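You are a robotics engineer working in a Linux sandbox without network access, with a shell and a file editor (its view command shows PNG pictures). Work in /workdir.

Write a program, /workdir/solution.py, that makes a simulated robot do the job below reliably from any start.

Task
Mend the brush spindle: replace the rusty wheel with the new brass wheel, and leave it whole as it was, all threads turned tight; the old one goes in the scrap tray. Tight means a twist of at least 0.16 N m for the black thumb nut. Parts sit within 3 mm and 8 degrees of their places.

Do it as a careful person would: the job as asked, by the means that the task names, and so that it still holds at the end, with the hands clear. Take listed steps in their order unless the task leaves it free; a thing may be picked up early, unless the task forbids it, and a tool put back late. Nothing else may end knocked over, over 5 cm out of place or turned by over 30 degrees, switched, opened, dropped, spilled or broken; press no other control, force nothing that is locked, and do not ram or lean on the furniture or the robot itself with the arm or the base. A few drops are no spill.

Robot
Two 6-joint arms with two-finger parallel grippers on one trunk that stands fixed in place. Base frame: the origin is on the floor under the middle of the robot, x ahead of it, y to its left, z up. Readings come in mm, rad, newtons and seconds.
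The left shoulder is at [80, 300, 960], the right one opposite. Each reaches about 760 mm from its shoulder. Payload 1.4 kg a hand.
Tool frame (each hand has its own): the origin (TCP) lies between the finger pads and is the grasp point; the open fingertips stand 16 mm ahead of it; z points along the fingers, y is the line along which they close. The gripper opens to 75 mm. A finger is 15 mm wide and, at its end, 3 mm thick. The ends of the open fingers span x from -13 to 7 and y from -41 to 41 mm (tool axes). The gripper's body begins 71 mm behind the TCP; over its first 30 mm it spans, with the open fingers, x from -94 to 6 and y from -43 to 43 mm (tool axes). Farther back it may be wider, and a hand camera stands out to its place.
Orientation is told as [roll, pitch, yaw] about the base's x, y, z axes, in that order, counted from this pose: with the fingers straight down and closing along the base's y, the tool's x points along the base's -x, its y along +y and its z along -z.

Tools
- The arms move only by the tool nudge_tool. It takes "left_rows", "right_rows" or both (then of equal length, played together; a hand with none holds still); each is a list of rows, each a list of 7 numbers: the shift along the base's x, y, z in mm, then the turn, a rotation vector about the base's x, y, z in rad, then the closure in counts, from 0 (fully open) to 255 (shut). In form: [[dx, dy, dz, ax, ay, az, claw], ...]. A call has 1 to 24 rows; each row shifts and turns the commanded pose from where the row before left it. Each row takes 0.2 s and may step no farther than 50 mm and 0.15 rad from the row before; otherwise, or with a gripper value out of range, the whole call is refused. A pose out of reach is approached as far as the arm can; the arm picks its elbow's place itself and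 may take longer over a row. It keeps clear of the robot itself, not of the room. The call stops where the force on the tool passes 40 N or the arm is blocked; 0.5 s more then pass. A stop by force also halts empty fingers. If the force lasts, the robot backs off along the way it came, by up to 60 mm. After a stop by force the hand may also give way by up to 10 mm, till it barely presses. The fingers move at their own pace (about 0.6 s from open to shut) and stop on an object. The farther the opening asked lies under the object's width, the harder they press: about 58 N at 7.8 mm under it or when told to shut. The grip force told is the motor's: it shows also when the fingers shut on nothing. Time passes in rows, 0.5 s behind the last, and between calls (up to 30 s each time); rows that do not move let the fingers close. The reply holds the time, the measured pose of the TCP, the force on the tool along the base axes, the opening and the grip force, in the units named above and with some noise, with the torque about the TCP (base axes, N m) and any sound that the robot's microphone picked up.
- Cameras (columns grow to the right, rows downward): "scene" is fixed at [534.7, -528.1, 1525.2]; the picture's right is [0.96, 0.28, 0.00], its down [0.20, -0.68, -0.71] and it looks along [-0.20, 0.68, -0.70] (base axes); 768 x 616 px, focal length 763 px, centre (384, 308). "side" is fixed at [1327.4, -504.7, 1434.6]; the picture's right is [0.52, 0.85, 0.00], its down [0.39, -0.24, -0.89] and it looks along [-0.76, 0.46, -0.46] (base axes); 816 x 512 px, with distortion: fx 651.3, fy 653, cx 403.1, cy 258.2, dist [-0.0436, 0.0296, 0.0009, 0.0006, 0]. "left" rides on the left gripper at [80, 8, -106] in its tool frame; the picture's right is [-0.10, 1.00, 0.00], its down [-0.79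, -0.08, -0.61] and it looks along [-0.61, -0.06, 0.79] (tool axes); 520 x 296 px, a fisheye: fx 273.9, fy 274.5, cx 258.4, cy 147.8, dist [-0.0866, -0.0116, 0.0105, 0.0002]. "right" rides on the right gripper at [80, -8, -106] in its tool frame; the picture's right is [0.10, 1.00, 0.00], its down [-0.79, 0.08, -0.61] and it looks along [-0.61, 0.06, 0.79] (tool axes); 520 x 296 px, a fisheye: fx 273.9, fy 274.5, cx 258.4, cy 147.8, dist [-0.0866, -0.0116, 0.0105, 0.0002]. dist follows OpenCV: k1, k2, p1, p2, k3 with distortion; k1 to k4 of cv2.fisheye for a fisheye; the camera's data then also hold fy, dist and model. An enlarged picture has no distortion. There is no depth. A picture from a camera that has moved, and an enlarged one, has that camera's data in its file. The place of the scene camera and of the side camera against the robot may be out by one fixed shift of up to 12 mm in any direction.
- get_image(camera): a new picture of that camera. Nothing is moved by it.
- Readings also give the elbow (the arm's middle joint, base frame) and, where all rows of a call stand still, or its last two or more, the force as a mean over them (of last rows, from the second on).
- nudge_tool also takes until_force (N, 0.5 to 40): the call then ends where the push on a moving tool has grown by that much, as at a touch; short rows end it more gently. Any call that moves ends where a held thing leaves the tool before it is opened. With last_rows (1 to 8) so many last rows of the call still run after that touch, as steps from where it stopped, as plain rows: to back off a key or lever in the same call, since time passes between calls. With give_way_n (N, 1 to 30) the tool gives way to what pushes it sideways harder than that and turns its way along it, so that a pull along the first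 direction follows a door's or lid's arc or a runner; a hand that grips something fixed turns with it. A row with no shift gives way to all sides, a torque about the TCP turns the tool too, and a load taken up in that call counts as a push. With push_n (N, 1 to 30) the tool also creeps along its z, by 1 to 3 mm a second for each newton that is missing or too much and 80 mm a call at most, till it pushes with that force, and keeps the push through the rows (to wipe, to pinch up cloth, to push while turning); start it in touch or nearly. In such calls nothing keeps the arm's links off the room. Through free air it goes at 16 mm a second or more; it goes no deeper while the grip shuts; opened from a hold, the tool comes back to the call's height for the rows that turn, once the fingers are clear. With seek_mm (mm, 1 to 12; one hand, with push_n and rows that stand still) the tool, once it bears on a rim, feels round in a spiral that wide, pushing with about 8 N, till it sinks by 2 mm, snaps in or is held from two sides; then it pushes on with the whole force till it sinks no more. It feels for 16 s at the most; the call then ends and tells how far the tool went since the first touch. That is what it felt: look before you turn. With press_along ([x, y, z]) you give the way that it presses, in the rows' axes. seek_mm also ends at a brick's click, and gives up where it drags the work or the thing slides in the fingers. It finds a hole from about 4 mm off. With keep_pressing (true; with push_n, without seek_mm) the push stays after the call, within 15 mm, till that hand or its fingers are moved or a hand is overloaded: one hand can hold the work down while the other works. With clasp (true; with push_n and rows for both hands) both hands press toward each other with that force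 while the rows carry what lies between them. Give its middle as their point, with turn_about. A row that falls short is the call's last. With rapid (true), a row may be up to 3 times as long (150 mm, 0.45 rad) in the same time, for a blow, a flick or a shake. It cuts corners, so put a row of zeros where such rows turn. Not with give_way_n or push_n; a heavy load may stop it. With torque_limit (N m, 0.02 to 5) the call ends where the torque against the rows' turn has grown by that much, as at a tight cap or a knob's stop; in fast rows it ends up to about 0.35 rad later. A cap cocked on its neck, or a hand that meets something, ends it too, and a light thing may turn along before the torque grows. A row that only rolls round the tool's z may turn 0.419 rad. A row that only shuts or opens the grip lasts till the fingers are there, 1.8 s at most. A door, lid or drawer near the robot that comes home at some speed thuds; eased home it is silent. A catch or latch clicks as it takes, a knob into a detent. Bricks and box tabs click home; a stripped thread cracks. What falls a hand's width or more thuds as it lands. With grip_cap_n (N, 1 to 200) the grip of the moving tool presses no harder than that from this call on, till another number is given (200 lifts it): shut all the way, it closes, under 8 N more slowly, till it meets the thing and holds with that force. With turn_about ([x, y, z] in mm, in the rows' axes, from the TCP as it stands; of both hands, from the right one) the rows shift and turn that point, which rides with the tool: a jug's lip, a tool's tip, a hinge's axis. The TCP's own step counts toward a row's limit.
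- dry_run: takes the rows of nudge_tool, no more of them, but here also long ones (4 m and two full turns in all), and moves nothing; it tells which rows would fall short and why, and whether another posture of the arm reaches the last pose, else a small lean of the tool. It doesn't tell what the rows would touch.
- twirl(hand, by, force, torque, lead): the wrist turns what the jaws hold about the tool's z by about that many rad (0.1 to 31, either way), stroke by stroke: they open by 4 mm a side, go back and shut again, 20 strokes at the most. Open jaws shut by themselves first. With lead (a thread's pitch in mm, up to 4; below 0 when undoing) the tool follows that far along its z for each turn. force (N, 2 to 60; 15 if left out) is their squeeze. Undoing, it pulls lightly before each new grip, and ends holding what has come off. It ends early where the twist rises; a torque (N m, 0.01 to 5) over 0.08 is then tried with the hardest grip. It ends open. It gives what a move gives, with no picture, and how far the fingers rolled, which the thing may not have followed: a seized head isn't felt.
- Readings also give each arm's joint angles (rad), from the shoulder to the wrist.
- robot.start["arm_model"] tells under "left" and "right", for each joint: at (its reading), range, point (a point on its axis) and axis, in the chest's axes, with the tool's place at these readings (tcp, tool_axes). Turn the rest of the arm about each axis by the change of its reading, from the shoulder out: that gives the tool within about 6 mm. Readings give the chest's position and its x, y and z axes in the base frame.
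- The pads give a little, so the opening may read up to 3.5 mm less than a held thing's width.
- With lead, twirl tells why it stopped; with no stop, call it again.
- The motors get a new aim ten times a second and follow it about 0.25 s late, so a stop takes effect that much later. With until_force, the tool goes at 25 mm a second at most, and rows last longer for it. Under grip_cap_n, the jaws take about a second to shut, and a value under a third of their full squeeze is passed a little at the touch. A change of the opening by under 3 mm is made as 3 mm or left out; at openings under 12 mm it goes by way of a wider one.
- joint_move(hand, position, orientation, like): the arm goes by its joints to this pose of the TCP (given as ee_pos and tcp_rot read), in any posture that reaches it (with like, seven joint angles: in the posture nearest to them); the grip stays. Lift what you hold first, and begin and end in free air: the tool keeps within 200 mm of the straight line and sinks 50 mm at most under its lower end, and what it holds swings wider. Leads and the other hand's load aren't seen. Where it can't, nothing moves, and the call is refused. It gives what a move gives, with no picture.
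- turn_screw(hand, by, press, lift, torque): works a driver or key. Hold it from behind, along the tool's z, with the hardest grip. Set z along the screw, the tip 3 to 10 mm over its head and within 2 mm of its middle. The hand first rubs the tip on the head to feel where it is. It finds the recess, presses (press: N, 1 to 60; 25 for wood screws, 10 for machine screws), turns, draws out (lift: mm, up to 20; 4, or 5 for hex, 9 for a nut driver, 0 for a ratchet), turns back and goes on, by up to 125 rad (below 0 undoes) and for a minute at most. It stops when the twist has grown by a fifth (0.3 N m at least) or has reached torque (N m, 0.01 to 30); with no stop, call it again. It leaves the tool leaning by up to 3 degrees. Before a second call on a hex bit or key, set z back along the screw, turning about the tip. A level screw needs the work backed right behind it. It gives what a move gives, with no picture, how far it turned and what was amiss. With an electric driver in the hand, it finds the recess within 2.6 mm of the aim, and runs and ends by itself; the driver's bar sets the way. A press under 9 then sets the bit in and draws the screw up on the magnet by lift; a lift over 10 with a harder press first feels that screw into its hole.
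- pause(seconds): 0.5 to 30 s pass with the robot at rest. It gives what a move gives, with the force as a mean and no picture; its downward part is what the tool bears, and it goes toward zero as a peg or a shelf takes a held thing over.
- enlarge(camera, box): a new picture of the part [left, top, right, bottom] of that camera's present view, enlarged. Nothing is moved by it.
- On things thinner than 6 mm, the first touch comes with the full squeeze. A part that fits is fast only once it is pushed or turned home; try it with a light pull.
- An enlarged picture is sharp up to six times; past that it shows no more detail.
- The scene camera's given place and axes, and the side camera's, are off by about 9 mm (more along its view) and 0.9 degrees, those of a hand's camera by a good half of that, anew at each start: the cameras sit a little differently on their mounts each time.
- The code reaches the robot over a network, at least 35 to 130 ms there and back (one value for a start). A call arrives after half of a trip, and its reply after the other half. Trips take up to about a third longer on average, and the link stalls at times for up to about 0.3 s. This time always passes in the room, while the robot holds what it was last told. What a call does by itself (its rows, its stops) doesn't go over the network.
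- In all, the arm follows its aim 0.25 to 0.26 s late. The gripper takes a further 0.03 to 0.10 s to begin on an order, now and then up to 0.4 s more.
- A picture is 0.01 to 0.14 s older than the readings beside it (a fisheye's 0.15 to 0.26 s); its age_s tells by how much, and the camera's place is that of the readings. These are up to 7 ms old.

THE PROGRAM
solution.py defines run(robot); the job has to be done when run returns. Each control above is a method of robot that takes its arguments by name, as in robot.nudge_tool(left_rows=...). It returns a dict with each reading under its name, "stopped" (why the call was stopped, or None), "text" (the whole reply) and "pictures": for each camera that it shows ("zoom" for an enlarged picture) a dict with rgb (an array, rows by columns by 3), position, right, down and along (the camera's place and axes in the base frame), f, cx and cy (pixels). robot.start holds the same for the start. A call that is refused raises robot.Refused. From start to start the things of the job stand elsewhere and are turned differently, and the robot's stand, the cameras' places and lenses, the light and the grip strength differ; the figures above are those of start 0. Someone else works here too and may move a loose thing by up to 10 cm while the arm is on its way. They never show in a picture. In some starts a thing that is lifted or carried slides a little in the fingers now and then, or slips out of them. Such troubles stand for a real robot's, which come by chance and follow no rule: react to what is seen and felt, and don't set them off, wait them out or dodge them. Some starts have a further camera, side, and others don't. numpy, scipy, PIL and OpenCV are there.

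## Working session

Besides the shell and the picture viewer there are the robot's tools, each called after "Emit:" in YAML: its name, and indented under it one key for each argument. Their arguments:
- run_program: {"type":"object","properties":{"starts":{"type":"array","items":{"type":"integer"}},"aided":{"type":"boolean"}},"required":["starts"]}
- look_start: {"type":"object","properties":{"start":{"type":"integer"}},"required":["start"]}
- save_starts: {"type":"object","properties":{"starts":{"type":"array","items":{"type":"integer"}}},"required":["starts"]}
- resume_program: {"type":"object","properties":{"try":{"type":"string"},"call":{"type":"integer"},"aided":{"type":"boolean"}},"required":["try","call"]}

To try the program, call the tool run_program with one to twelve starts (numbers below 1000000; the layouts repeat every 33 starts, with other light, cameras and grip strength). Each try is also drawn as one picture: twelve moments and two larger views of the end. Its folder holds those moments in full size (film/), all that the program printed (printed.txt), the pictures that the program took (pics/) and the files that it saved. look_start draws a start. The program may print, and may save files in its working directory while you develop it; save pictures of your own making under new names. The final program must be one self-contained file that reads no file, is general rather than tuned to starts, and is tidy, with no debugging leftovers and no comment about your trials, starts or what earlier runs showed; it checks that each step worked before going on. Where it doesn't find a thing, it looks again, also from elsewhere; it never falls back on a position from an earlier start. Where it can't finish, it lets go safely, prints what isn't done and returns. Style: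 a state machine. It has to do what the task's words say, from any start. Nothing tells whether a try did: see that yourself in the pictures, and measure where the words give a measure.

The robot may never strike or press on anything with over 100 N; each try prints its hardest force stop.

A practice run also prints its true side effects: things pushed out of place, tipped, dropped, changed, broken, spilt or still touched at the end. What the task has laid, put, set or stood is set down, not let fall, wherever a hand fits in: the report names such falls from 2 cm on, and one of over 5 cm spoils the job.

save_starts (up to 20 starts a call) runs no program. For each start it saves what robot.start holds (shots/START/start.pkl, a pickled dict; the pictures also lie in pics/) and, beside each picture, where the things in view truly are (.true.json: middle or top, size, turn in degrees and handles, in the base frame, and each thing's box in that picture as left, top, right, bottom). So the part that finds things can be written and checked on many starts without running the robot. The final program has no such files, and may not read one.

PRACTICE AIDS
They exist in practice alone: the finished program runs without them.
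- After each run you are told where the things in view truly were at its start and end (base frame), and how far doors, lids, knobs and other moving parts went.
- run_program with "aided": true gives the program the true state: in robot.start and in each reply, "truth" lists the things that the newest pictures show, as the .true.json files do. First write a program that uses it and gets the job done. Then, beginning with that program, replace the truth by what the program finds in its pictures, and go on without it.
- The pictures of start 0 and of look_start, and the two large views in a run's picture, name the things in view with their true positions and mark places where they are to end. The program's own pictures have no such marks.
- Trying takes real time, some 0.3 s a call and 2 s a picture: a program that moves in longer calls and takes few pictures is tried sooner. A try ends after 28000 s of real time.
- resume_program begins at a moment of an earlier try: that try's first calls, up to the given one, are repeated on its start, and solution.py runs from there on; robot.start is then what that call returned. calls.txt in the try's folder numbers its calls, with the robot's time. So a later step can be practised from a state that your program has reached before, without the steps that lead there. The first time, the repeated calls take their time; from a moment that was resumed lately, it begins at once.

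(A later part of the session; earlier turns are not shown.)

View /tmp/sc0.png

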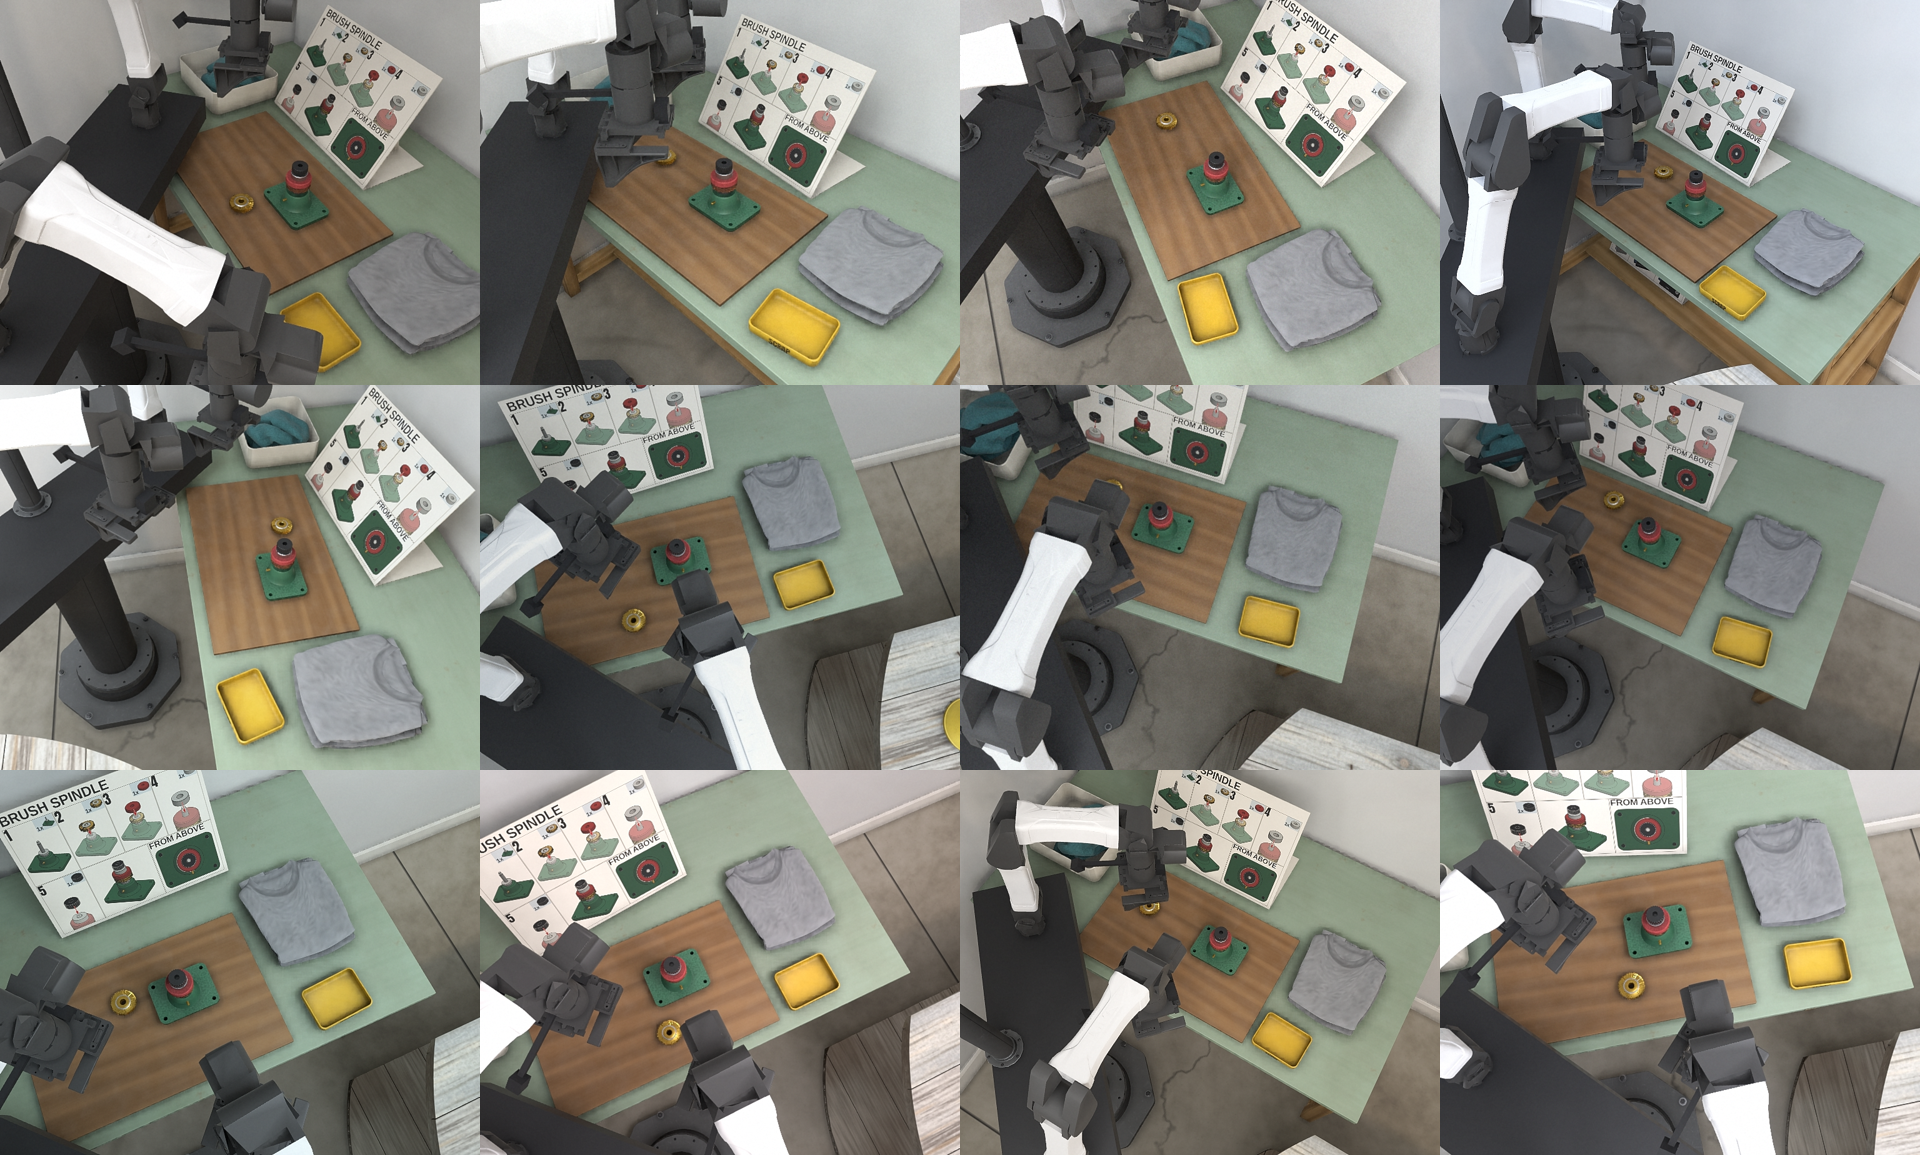

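View /tmp/sc1.png

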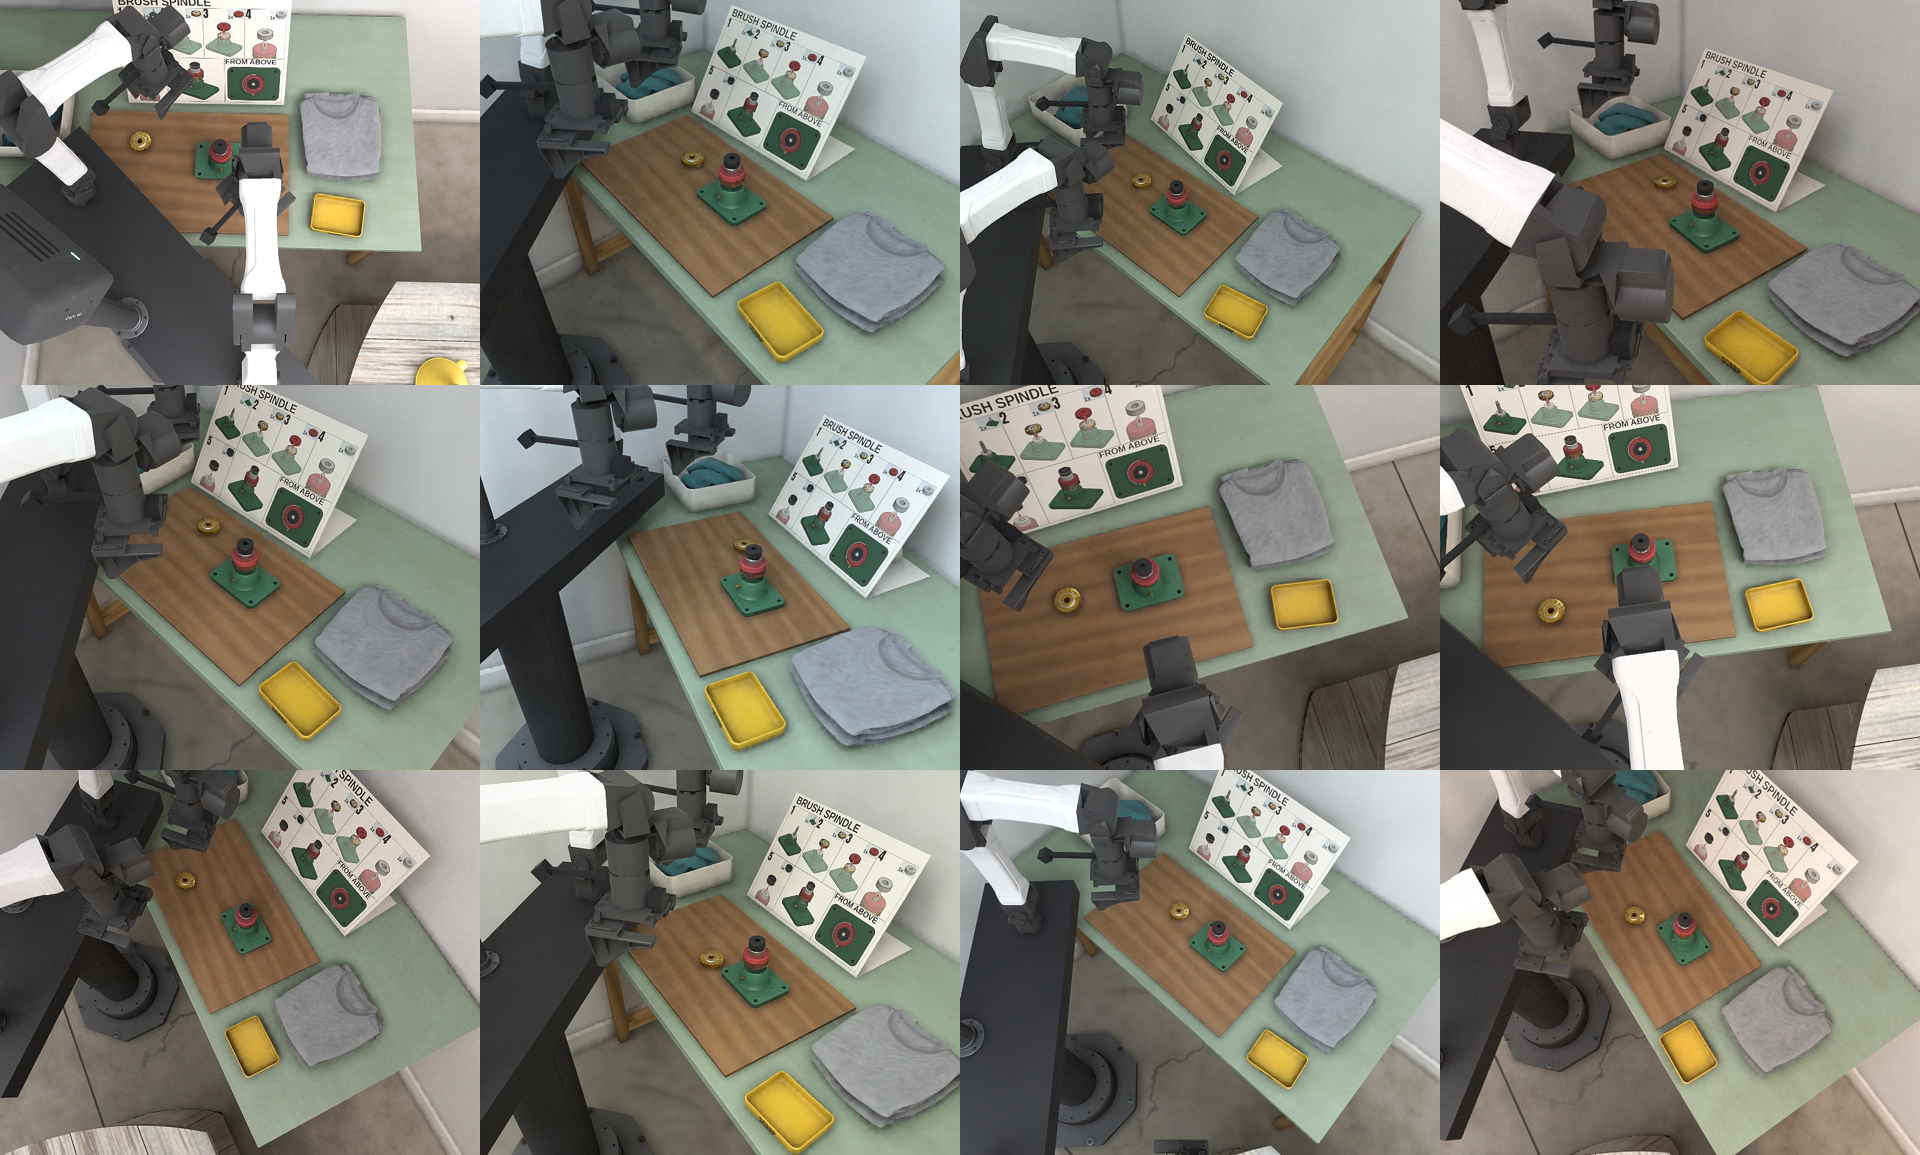

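View /tmp/sc2.png

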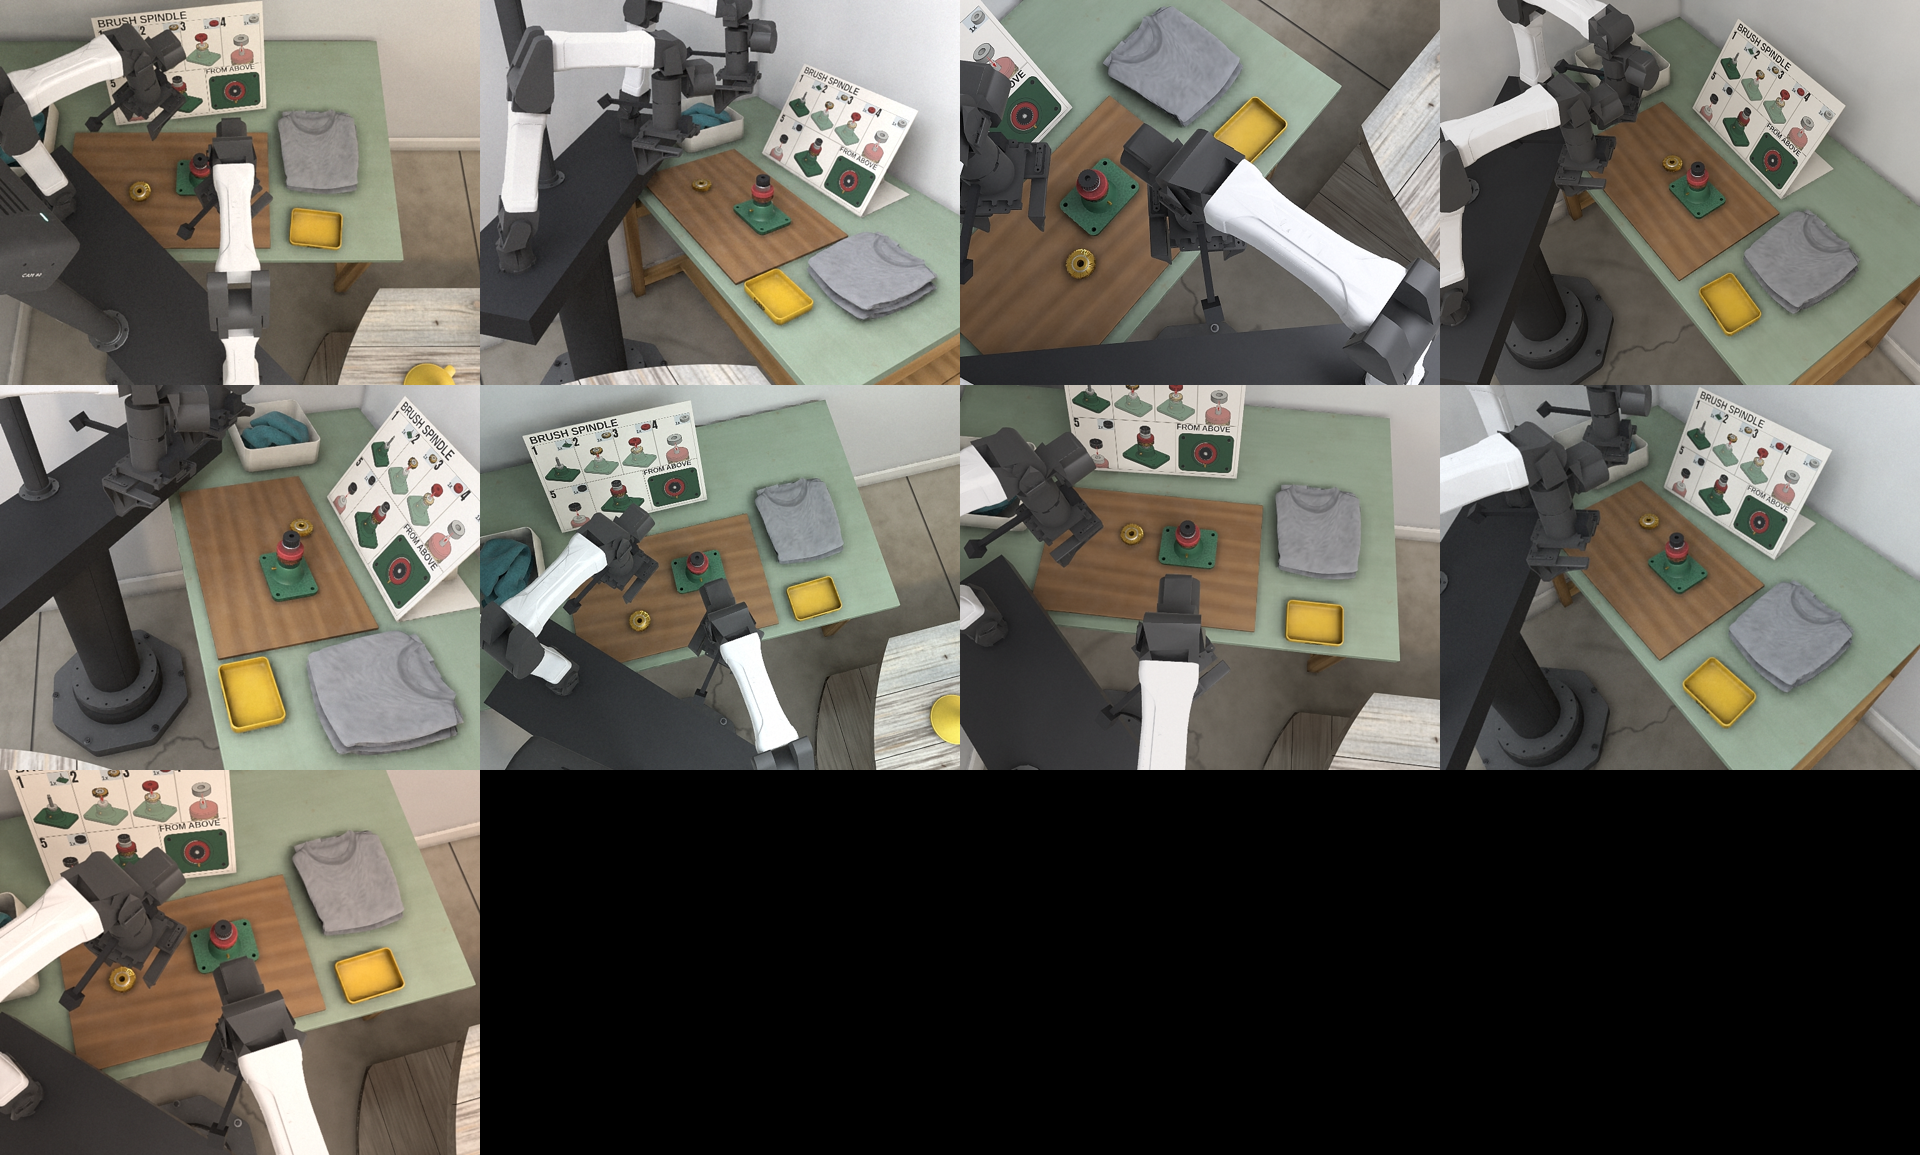

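```bash
cd /workdir; cat > solution.py <<'E'
import numpy as np, pickle
def run(robot):
    r=robot.enlarge(camera='scene',box=[430,0,720,310])
    print(r['text']); print({k:(v if k!='rgb' else v.shape) for k,v in r['pictures']['zoom'].items()})
    r=robot.enlarge(camera='scene',box=[410,245,540,375])
    r=robot.enlarge(camera='scene',box=[350,290,420,360])
    r=robot.enlarge(camera='side',box=[430,230,540,335])
    r=robot.enlarge(camera='left',box=[160,40,300,200])
    print(r['text']); print({k:(v if k!='rgb' else v.shape) for k,v in r['pictures']['zoom'].items()})
    print(r.get('truth'))
    r=robot.nudge_tool(left_rows=[[18.4,-6.8,-8,0,0,0,0]]*10)
    print(r['text']); print(r.keys(), r['pictures'].keys())
    r=robot.get_image(camera='left')
    print(r['text'])
    r=robot.enlarge(camera='left',box=[160,40,360,240])
    print({k:(v if k!='rgb' else v.shape) for k,v in r['pictures']['zoom'].items()})
    r=robot.dry_run(left_rows=[[100,-300,-100,0,0,0,0]])
    print(r)
    r=robot.nudge_tool(left_rows=[[0,0,0,0,0,0,255]]*3)
    print(r['text'])
    r=robot.get_image(camera='left')
    r=robot.get_image(camera='scene')
E
```

```text
(no output)
```

Emit:
run_program:
  starts: [0]
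  aided: true

```text
start 0: the program ran to its end; ended at 6 s after 12 calls; force stops 0; side effects: none; picture: runs/003_start0/film.png
truly, at the start (base frame, mm): brass wheel middle [326.0, 192.0, 756.0], turned -11.0 degrees; red scouring wheel middle [445.0, 226.0, 832.0], turned -45.0 degrees; silver clamp flange middle [445.0, 226.0, 845.0], turned -45.0 degrees; black thumb nut middle [445.0, 226.0, 860.0], turned -45.0 degrees; rusty wheel middle [445.0, 226.0, 818.0], turned -45.0 degrees; scrap tray top [547.0, -78.0, 744.0], turned -44.0 degrees; funnel middle [438.0, -509.0, 872.0], turned -5.0 degrees; dark hardboard middle [364.0, 272.0, 744.0], turned -45.0 degrees; scrap tray middle [547.0, -78.0, 751.0], turned -44.0 degrees; green brush spindle middle [445.0, 226.0, 804.0], turned -45.0 degrees; waste jar middle [615.0, -573.0, 884.0], turned -55.0 degrees; lid middle [615.0, -573.0, 954.0], turned -55.0 degrees; brush spindle leaflet middle [518.0, 545.0, 873.0], turned -47.0 degrees
truly, at the end (base frame, mm): brass wheel middle [326.0, 192.0, 756.0], turned -11.0 degrees; red scouring wheel middle [445.0, 226.0, 832.0], turned -45.0 degrees; silver clamp flange middle [445.0, 226.0, 845.0], turned -45.0 degrees; black thumb nut middle [445.0, 226.0, 860.0], turned -45.0 degrees; rusty wheel middle [445.0, 226.0, 818.0], turned -45.0 degrees; scrap tray top [547.0, -78.0, 744.0], turned -44.0 degrees; green brush spindle middle [445.0, 226.0, 804.0], turned -45.0 degrees; dark hardboard middle [364.0, 272.0, 744.0], turned -45.0 degrees; funnel middle [438.0, -509.0, 872.0], turned -5.0 degrees; scrap tray middle [547.0, -78.0, 751.0], turned -44.0 degrees; brush spindle leaflet middle [518.0, 545.0, 873.0], turned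 -47.0 degrees; waste jar middle [615.0, -573.0, 884.0], turned -55.0 degrees; folded grey t-shirt middle [721.0, 66.0, 771.0], turned -44.0 degrees; lid middle [615.0, -573.0, 954.0], turned -55.0 degrees; folded grey t-shirt middle [725.0, 58.0, 750.0], turned -46.0 degrees
mb nut', 'centre': [445.0, 226.0, 860.0], 'size': [34.0, 34.0, 18.0], 'yaw': -45.0, 'tilt': 0, 'foot_top_z': [851.0, 869.0]}, {'name': 'rusty wheel', 'centre': [445.0, 226.0, 818.0], 'size': [56.0, 56.0, 14.0], 'yaw': -45.0, 'tilt': 0, 'foot_top_z': [811.0, 825.0]}, {'name': 'scrap tray', 'top': [547.0, -78.0, 744.0], 'size': [122.0, 88.0], 'yaw': -44.0}, {'name': 'green brush spindle', 'centre': [445.0, 226.0, 804.0], 'size': [136.0, 100.0, 110.0], 'yaw': -45.0, 'tilt': 0, 'foot_top_z': [749.0, 859.0]}, {'name': 'dark hardboard', 'centre': [364.0, 272.0, 744.0], 'size': [530.0, 330.0, 9.0], 'yaw': -45.0, 'tilt': 0, 'foot_top_z': [740.0, 749.0]}, {'name': 'funnel', 'centre': [438.0, -509.0, 872.0], 'size': [135.0, 115.0, 125.0], 'yaw': -5.0, 'tilt': 0, 'foot_top_z': [810.0, 935.0]}, {'name': 'scrap tray', 'centre': [547.0, -78.0, 751.0], 'size': [130.0, 96.0, 22.0], 'yaw': -44.0, 'tilt': 0, 'foot_top_z': [740.0, 762.0]}, {'name': 'brush spindle leaflet', 'centre': [518.0, 545.0, 873.0], 'size': [420.0, 193.0, 265.0], 'yaw': -47.0, 'tilt': 0, 'foot_top_z': [740.0, 1005.0]}, {'name': 'waste jar', 'centre': [615.0, -573.0, 884.0], 'size': [96.0, 96.0, 148.0], 'yaw': -55.0, 'tilt': 0, 'foot_top_z': [810.0, 958.0]}, {'name': 'folded grey t-shirt', 'centre': [721.0, 66.0, 771.0], 'size': [215.0, 244.0, 21.0], 'yaw': -44.0, 'tilt': 0, 'foot_top_z': [761.0, 781.0]}, {'name': 'lid', 'centre': [615.0, -573.0, 954.0], 'size': [82.0, 81.0, 15.0], 'yaw': -55.0, 'tilt': 0, 'foot_top_z': [946.0, 961.0]}, {'name':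 'folded grey t-shirt', 'centre': [725.0, 58.0, 750.0], 'size': [215.0, 244.0, 21.0], 'yaw': -46.0, 'tilt': 0, 'foot_top_z': [738.0, 762.0]}], 'pictures': {}}
t: 5.3
left_ee_pos: [444.8, 226.3, 921.9]
left_tcp_rot: [-0.012, 0.0, -0.005]
left_ft_force: [0.4, -0.3, -0.3]
left_mean force: [-0.95, 0.08, -0.07]
left_moment: [-0.02, -0.06, 0.0]
left_opening: 0.0
left_gripper_force: 41.1
left_joint angles: [0.166, 0.661, 0.0, 1.173, 1.304, 1.559, 0.161]
left_elbow: [240.0, 269.9, 1168.0]
right_ee_pos: [400.4, -297.2, 883.5]
right_tcp_rot: [0.007, -0.01, 0.009]
right_ft_force: [0.4, -0.2, -0.7]
right_mean force: [-0.01, 0.07, 0.12]
right_moment: [0.0, 0.0, -0.01]
right_opening: 75.0
right_gripper_force: 0.0
right_joint angles: [0.005, 0.471, 0.0, 1.625, 1.035, 1.564, -0.003]
right_elbow: [200.2, -299.1, 1195.1]
left joints allow a turn about the tool's z of: [2.269, -1.92]
chest position: [0.0, -0.2, 960.0]
chest axes: [[1.0, 0.0, 0.0], [0.0, 1.0, 0.0], [0.0, 0.0, 1.0]]
```

```bash
cd /workdir; ls runs runs/003_start0 runs/003_start0/*/; cat runs/003_start0/calls.txt; cut -c1-600 runs/003_start0/printed.txt | grep -v '^right_\|^chest' | head -90
```

```text
runs:
003_start0

runs/003_start0:
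calls.txt
film
film.png
pics
printed.txt
solution.py

runs/003_start0/film/:
00_0s.png
01_0s.png
02_5s.png
03_5s.png
04_5s.png
05_5s.png
06_6s.png
07_6s.png
08_6s.png
09_6s.png
10_6s.png
11_6s.png

runs/003_start0/pics/:
000_left.json
000_left.png
000_right.json
000_right.png
000_scene.json
000_scene.png
000_side.json
000_side.png
001_zoom.json
001_zoom.png
002_zoom.json
002_zoom.png
003_zoom.json
003_zoom.png
004_zoom.json
004_zoom.png
005_zoom.json
005_zoom.png
007_left.json
007_left.png
008_zoom.json
008_zoom.png
012_left.json
012_left.png
013_scene.json
013_scene.png
1 0.1 s enlarge
2 0.2 s enlarge
3 0.3 s enlarge
4 0.5 s enlarge
5 0.6 s enlarge
6 3.2 s nudge_tool
7 3.3 s get_image
8 3.4 s enlarge
9 3.5 s dry_run
10 5.3 s nudge_tool
11 5.4 s get_image
12 5.5 s get_image
1.99 times; it has an f, cx and cy of its own
{'position': array([ 534.7, -528.1, 1525.2]), 'right': array([0.9589, 0.2837, 0.    ]), 'down': array([ 0.1998, -0.6752, -0.71  ]), 'along': array([-0.2015,  0.6808, -0.7042]), 'f': 1516.9, 'cx': 5.0, 'cy': 612.0, 'age_s': 0.1, 'rgb': (616, 768, 3)}
2.90 times; it has an f, cx and cy of its own
{'position': array([ 182.1,  303.4, 1107.5]), 'right': array([ 0.1017,  0.9948, -0.0101]), 'down': array([ 0.7873, -0.0743,  0.6121]), 'along': array([ 0.6081, -0.0701, -0.7907]), 'f': 794.7, 'cx': 357.8, 'cy': 356.9, 'age_s': 0.231, 'rgb': (520, 520, 3)}
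[{'name': 'brass wheel', 'centre': [326.0, 192.0, 756.0], 'size': [56.0, 56.0, 14.0], 'yaw': -11.0, 'tilt': 0, 'foot_top_z': [749.0, 763.0]}, {'name': 'red scouring wheel', 'centre': [445.0, 226.0, 832.0], 'size': [56.0, 56.0, 14.0], 'yaw': -45.0, 'tilt': 0, 'foot_top_z': [825.0, 839.0]}, {'name': 'silver clamp flange', 'centre': [445.0, 226.0, 845.0], 'size': [36.0, 36.0, 12.0], 'yaw': -45.0, 'tilt': 0, 'foot_top_z': [839.0, 851.0]}, {'name': 'black thumb nut', 'centre': [445.0, 226.0, 860.0], 'size': [34.0, 34.0, 18.0], 'yaw': -45.0, 'tilt': 0, 'foot_top_z': [851.0, 869.0]}, {'name': 'rusty 
t: 3.2
left_ee_pos: [443.9, 226.4, 922.5]
left_tcp_rot: [-0.014, -0.003, -0.005]
left_ft_force: [-5.2, 0.8, -1.4]
left_moment: [0.01, -0.06, -0.04]
left_opening: 75.0
left_gripper_force: 0.2
left_joint angles: [0.166, 0.654, 0.0, 1.182, 1.3, 1.557, 0.161]
left_elbow: [237.7, 270.1, 1169.0]
left joints allow a turn about the tool's z of: [2.269, -1.92]
dict_keys(['stopped', 'text', 't', 'left_ee_pos', 'left_tcp_rot', 'left_ft_force', 'left_moment', 'left_opening', 'left_gripper_force', 'left_joint angles', 'left_elbow', 'right_ee_pos', 'right_tcp_rot', 'right_ft_force', 'right_moment', 'right_opening', 'right_gripper_force', 'right_joint angles', 'right_elbow', "left joints allow a turn about the tool's z of", 'chest position', 'chest axes', 'truth', 'pictures']) dict_keys([])
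taken
{'position': array([ 364.5,  236.5, 1027.5]), 'right': array([ 0.1038,  0.9945, -0.0125]), 'down': array([ 0.7838, -0.074 ,  0.6166]), 'along': array([ 0.6122, -0.0738, -0.7872]), 'f': 621.1, 'cx': 255.1, 'cy': 282.8, 'age_s': 0.208, 'rgb': (520, 520, 3)}
{'stopped': None, 'text': 'left hand would fall short: row 1 (row 1: joint 4 at its end (1 is at the shoulder); short by 196.0 mm and 0.0 rad; no clear posture reaches the last pose from here)', 'left hand would fall short': 'row 1 (row 1: joint 4 at its end (1 is at the shoulder); short by 196.0 mm and 0.0 rad; no clear posture reaches the last pose from here)', 'truth': [{'name': 'brass wheel', 'centre': [326.0, 192.0, 756.0], 'size': [56.0, 56.0, 14.0], 'yaw': -11.0, 'tilt': 0, 'foot_top_z': [749.0, 763.0]}, {'name': 'red scouring wheel', 'centre': [445.0, 226.0, 832.0], 'size': [56.0, 56.0
t: 5.3
left_ee_pos: [444.8, 226.3, 921.9]
left_tcp_rot: [-0.012, 0.0, -0.005]
left_ft_force: [0.4, -0.3, -0.3]
left_mean force: [-0.95, 0.08, -0.07]
left_moment: [-0.02, -0.06, 0.0]
left_opening: 0.0
left_gripper_force: 41.1
left_joint angles: [0.166, 0.661, 0.0, 1.173, 1.304, 1.559, 0.161]
left_elbow: [240.0, 269.9, 1168.0]
left joints allow a turn about the tool's z of: [2.269, -1.92]
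```

View /workdir/runs/003_start0/pics/001_zoom.png

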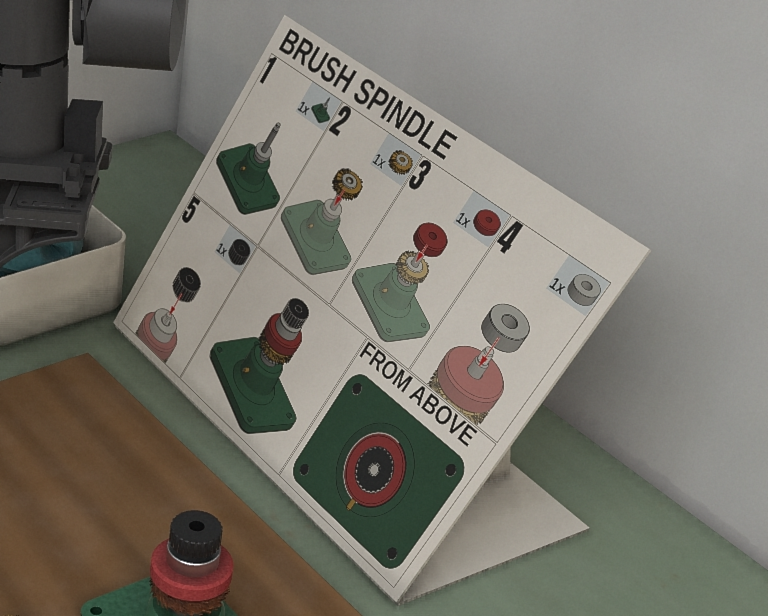

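```bash
cd /workdir; cat > mont.py <<'E'
import sys
from PIL import Image, ImageDraw
def mont(files,out,cols=3,h=520,label=True):
    ims=[]
    for f in files:
        im=Image.open(f).convert('RGB') if isinstance(f,str) else Image.fromarray(f)
        im=im.resize((int(im.width*h/im.height),h),Image.LANCZOS)
        if label and isinstance(f,str): ImageDraw.Draw(im).text((3,3),f.split('/')[-1],fill=(255,255,0))
        ims.append(im)
    rows=[ims[i:i+cols] for i in range(0,len(ims),cols)]
    W=Image.new('RGB',(max(sum(i.width for i in r) for r in rows),h*len(rows)))
    for j,r in enumerate(rows):
        x=0
        for i in r: W.paste(i,(x,j*h)); x+=i.width
    W.save(out)
if __name__=='__main__':
    mont(sys.argv[4:],sys.argv[1],int(sys.argv[2]),int(sys.argv[3]))
E
cd runs/003_start0/pics; python3 /workdir/mont.py /tmp/m.png 3 480 002_zoom.png 003_zoom.png 004_zoom.png 005_zoom.png 008_zoom.png 012_left.png
```

```text
(no output)
```

View /tmp/m.png

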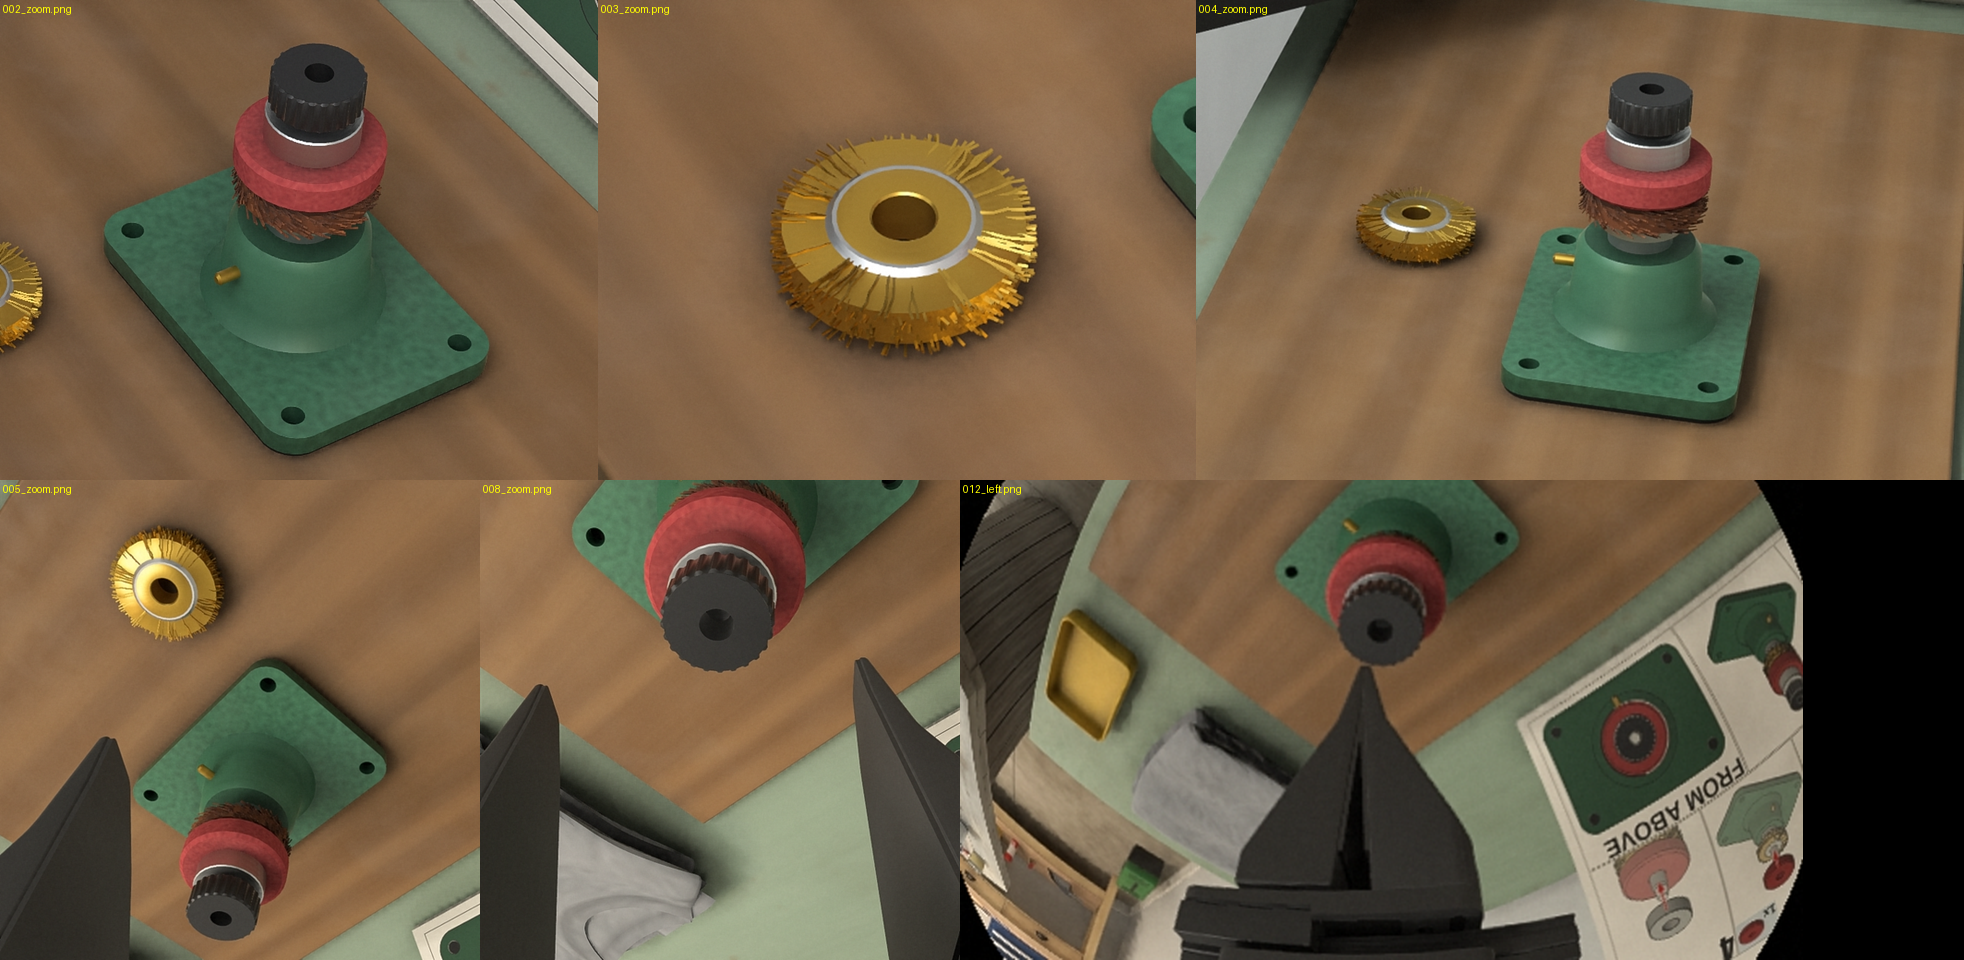

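```bash
mkdir -p /workdir/dev; cd /workdir/dev; cat > kin.py <<'E'
import numpy as np
from scipy.spatial.transform import Rotation as Rot
R0=np.diag([-1.,1.,-1.])
def rv(v): return Rot.from_rotvec(np.asarray(v,float)).as_matrix()
def tool_R(rpy): return Rot.from_euler('xyz',rpy).as_matrix()@R0
class Kin:
    def __init__(s,start,hand):
        m=start['arm_model'][hand]; s.idx=[0,1,3,4,5,6]
        s.at=np.array(m['at'])[s.idx]; s.rng=np.array(m['range'])[s.idx]
        s.pt=np.array(m['point'])[s.idx]+[0,0,960.]; s.ax=np.array(m['axis'])[s.idx]; s.ax/=np.linalg.norm(s.ax,axis=1)[:,None]
        s.tcp=np.array(m['tcp'])+[0,0,960.]; U,_,V=np.linalg.svd(np.array(m['tool_axes']).T); s.R=U@V
    def fk(s,q,full=False):
        R=np.eye(3); t=np.zeros(3); P=[];A=[]
        for p,a,d in zip(s.pt,s.ax,np.asarray(q)-s.at):
            P.append(R@p+t);A.append(R@a)
            Q=rv(a*d); t=R@(p-Q@p)+t; R=R@Q
        if full: return R@s.tcp+t,R@s.R,np.array(P),np.array(A)
        return R@s.tcp+t,R@s.R
    def ik(s,p,R,q=None):
        q=s.at.copy() if q is None else np.array(q,float)
        for i in range(60):
            a,B,P,A=s.fk(q,True)
            e=np.r_[p-a,200*Rot.from_matrix(R@B.T).as_rotvec()]
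            if np.linalg.norm(e)<0.01: break
            J=np.vstack([np.cross(A,a-P).T,200*A.T])
            d=J.T@np.linalg.solve(J@J.T+25*np.eye(6),e)
            q=np.clip(q+np.clip(d,-.3,.3),s.rng[:,0],s.rng[:,1])
        return q,np.linalg.norm(e)
E
python3 - <<'E'
from kin import *
import pickle
np.set_printoptions(precision=3,suppress=True,linewidth=150)
st=pickle.load(open('../shots/0/start.pkl','rb'))
K=Kin(st,'left')
print(K.fk(np.array([0.166, 0.661, 1.173, 1.304, 1.559, 0.161])))
for xy in [(445,226),(516,156),(516,226),(552,262),(481,120),(375,156)]:
    for z in [830,870,885,910,940]:
        out=[]
        for yaw in [-1.5,-1,-.5,0,.5,1,1.5]:
            q,e=K.ik(np.array([*xy,z]),rv([0,0,yaw])@R0)
            out.append('%5.2f'%q[2] if e<.5 else '(%3.0f)'%e)
        print(xy,z,*out)
E
```

```text
(array([444.816, 226.363, 922.234]), array([[-1.   ,  0.005,  0.002],
       [ 0.005,  1.   , -0.012],
       [-0.002, -0.012, -1.   ]]))
(445, 226) 830  1.60  1.49  1.42  1.42  1.47  1.57  1.70
(445, 226) 870  1.52  1.41  1.34  1.33  1.39  1.49  1.62
(445, 226) 885  1.48  1.37  1.30  1.29  1.35  1.45  1.58
(445, 226) 910  1.41  1.29  1.22  1.21  1.27  1.38  1.51
(445, 226) 940  1.31  1.18  1.10  1.09  1.16  1.28  1.41
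(516, 156) 830  0.90  0.66  0.45  0.49  0.71  0.95  1.16
(516, 156) 870  0.75 (  8) ( 17) ( 16)  0.49  0.82  1.05
(516, 156) 885  0.68 ( 35) ( 15) ( 16) ( 34)  0.75  1.00
(516, 156) 910 ( 18) ( 32) ( 54) ( 53) ( 36)  0.59  0.90
(516, 156) 940 ( 58) ( 61) ( 76) ( 74) ( 56) (102)  0.73
(516, 226) 830  1.12  0.94  0.80  0.78  0.88  1.05  1.24
(516, 226) 870  1.01  0.80  0.63  0.59  0.74  0.94  1.14
(516, 226) 885  0.96  0.73  0.52 (  2)  0.65  0.88  1.09
(516, 226) 910  0.85 (  3) ( 70) ( 47) ( 27)  0.76  1.00
(516, 226) 940 (  9) ( 72) ( 88) ( 44) ( 54) ( 33)  0.85
(552, 262) 830  0.83  0.46 ( 23) ( 10) ( 10)  0.60  0.91
(552, 262) 870  0.66 ( 17) ( 28) ( 35) (131) ( 32)  0.77
(552, 262) 885  0.57 ( 36) ( 43) ( 50) ( 36) ( 27)  0.69
(552, 262) 910 ( 63) ( 52) (158) ( 69) ( 59) ( 46) ( 13)
(552, 262) 940 ( 51) ( 73) ( 88) ( 95) ( 82) ( 65) ( 69)
(481, 120) 830  1.07  0.91  0.83  0.87  1.00  1.18  1.35
(481, 120) 870  0.96  0.77  0.67  0.72  0.88  1.08  1.26
(481, 120) 885  0.90  0.70  0.57  0.63  0.82  1.03  1.21
(481, 120) 910  0.78 ( 13) ( 64) ( 40)  0.68  0.93  1.13
(481, 120) 940 ( 26) ( 60) (142) ( 51) ( 68)  0.77  1.00
(375, 156) 830  1.80  1.73  1.69  1.71  1.78  1.88  1.98
(375, 156) 870  1.73  1.65  1.61  1.63  1.70  1.80  1.90
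(375, 156) 885  1.69  1.61  1.58  1.59  1.66  1.76  1.87
(375, 156) 910  1.62  1.54  1.51  1.53  1.60  1.70  1.80
(375, 156) 940  1.53  1.44  1.41  1.43  1.50  1.60  1.71
```

```bash
cd /workdir/dev; cat > base.py <<'E'
import pickle, time
import cv2
def project(cam,P):
    d=np.asarray(P,float)-cam['position']
    x,y,z=d@cam['right'],d@cam['down'],d@cam['along']
    if cam.get('model')=='fisheye':
        r=np.maximum(np.hypot(x,y),1e-9); t=np.arctan2(r,z); k=cam['dist']
        s=t*(1+k[0]*t**2+k[1]*t**4+k[2]*t**6+k[3]*t**8)/r; x,y=x*s,y*s
    else:
        x,y=x/z,y/z
        if 'dist' in cam:
            k=cam['dist']; r2=x*x+y*y; g=1+k[0]*r2+k[1]*r2**2+k[4]*r2**3
            x,y=x*g+2*k[2]*x*y+k[3]*(r2+2*x*x),y*g+k[2]*(r2+2*y*y)+2*k[3]*x*y
    return np.stack([cam['cx']+cam['f']*x,cam['cy']+cam.get('fy',cam['f'])*y],-1)
class Dev:
    def __init__(s,robot):
        s.r=robot; s.last=robot.start; s.log=[]; s.claw={'left':0,'right':0}
    def call(s,name,tag='',**k):
        o=getattr(s.r,name)(**k)
        if 'left_ee_pos' in o: s.last=o
        s.log.append((name,tag,k,{a:b for a,b in o.items() if a!='pictures'},{c:{a:b for a,b in p.items()} for c,p in o['pictures'].items()}))
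        return o
    def pose(s,h): return np.array(s.last[h+'_ee_pos']),tool_R(s.last[h+'_tcp_rot'])
    def q(s,h): return np.array(s.last[h+'_joint angles'])[[0,1,3,4,5,6]]
    def step(s,h,d,w=(0,0,0),v=25,still=0,tag='',**k):
        d=np.asarray(d,float);w=np.asarray(w,float)
        n=max(1,int(np.ceil(max(np.linalg.norm(d)/v,np.linalg.norm(w)/.14))))
        rows=[[*map(float,d/n),*map(float,w/n),s.claw[h]]]*n+[[0,0,0,0,0,0,s.claw[h]]]*still
        while rows:
            o=s.call('nudge_tool',tag,**{h+'_rows':rows[:24]},**k); rows=rows[24:]
            if o['stopped']: print('STOP',o['stopped']); break
        return o
    def move(s,h,p,R,**k):
        a,B=s.pose(h)
        return s.step(h,np.asarray(p)-a,Rot.from_matrix(R@B.T).as_rotvec(),**k)
    def err(s,h,p,R):
        a,B=s.pose(h); return np.round(a-p,1),np.round(np.degrees(Rot.from_matrix(B@R.T).as_rotvec()),2)
    def handcam(s,h):
        p,R=s.pose(h); c=dict(s.r.start['pictures'][h]); p0,Ra=np.array(s.r.start[h+'_ee_pos']),tool_R(s.r.start[h+'_tcp_rot'])
        Q=R@Ra.T; c['position']=p+Q@(c['position']-p0)
        for a in('right','down','along'): c[a]=Q@c[a]
        return c
    def zoom(s,name,cam,P,margin=0,tag=''):
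        u=project(cam,P); lo=u.min(0)-margin; hi=u.max(0)+margin; H,W=cam['rgb'].shape[:2]
        box=[int(max(lo[0],0)),int(max(lo[1],0)),int(min(hi[0],W)),int(min(hi[1],H))]
        return s.call('enlarge',tag,camera=name,box=box)
    def save(s): pickle.dump((s.r.start,s.log),open('log.pkl','wb'))
def truth(o,name):
    for t in o.get('truth',[]):
        if t['name']==name and 'centre' in t: return t
def ring(c,r,n=24):
    a=np.linspace(0,2*np.pi,n,endpoint=False); return np.asarray(c,float)+r*np.c_[np.cos(a),np.sin(a),0*a]
def seed(p,hand): 
    sg=1 if hand=='left' else -1
    return np.array([-sg*np.arctan2(p[1]-300*sg,p[0]-60),.7,1.3,1.1,1.57,0])
E
cat > exp1.py <<'E'
def run(robot):
    D=Dev(robot); K=Kin(robot.start,'left'); np.set_printoptions(precision=2,suppress=True,linewidth=160)
    S=np.array(truth(robot.start,'green brush spindle')['centre'][:2])
    D.move('right',[300,-250,1000],R0)
    D.call('enlarge','fing',camera='left',box=[140,60,380,200])
    rng=np.random.default_rng(1); poses=[]
    for yaw in [0,.4,.8,1.2,1.6,1.9,1.6,1.0,.3,-.3,-.8,-1.2,-1.6,-1.8,-1.5,-1.,-.5,0,0,0]:
        for t in range(3000):
            R=rv([0,0,yaw])@rv(np.r_[rng.normal(0,.05+t/5000,2),0])@R0
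            p=np.r_[S,rng.uniform(895,960)]+R[:,0]*rng.uniform(15,70)*[1,1,0]+R[:,1]*rng.uniform(-30,30)*[1,1,0]
            q,e=K.ik(p,R,seed(p,'left'))
            if e<.1 and (q<K.rng[:,1]-.04).all() and (q>K.rng[:,0]+.04).all() and q[2]>.4: poses.append((p,R)); break
    P=np.vstack([ring([*S,760],70),ring([*S,869],17)])
    for i,(p,R) in enumerate(poses):
        D.move('left',p,R,v=20,still=2); e1=D.err('left',p,R)
        print(i,p,e1,D.q('left'),D.last['left_ft_force'])
        D.zoom('left',D.handcam('left'),P,12,'cal')
    D.zoom('scene',robot.start['pictures']['scene'],P,12,'sc')
    D.zoom('side',robot.start['pictures']['side'],P,12,'sc')
    for c in [0,60,120,180,255]:
        D.claw['left']=c; D.step('left',[0,0,0],still=2); print(c,D.last['left_opening'])
        D.call('enlarge','fing',camera='left',box=[160,70,360,190])
    D.save()
E
cat kin.py base.py exp1.py > ../solution.py
```

```text
(no output)
```

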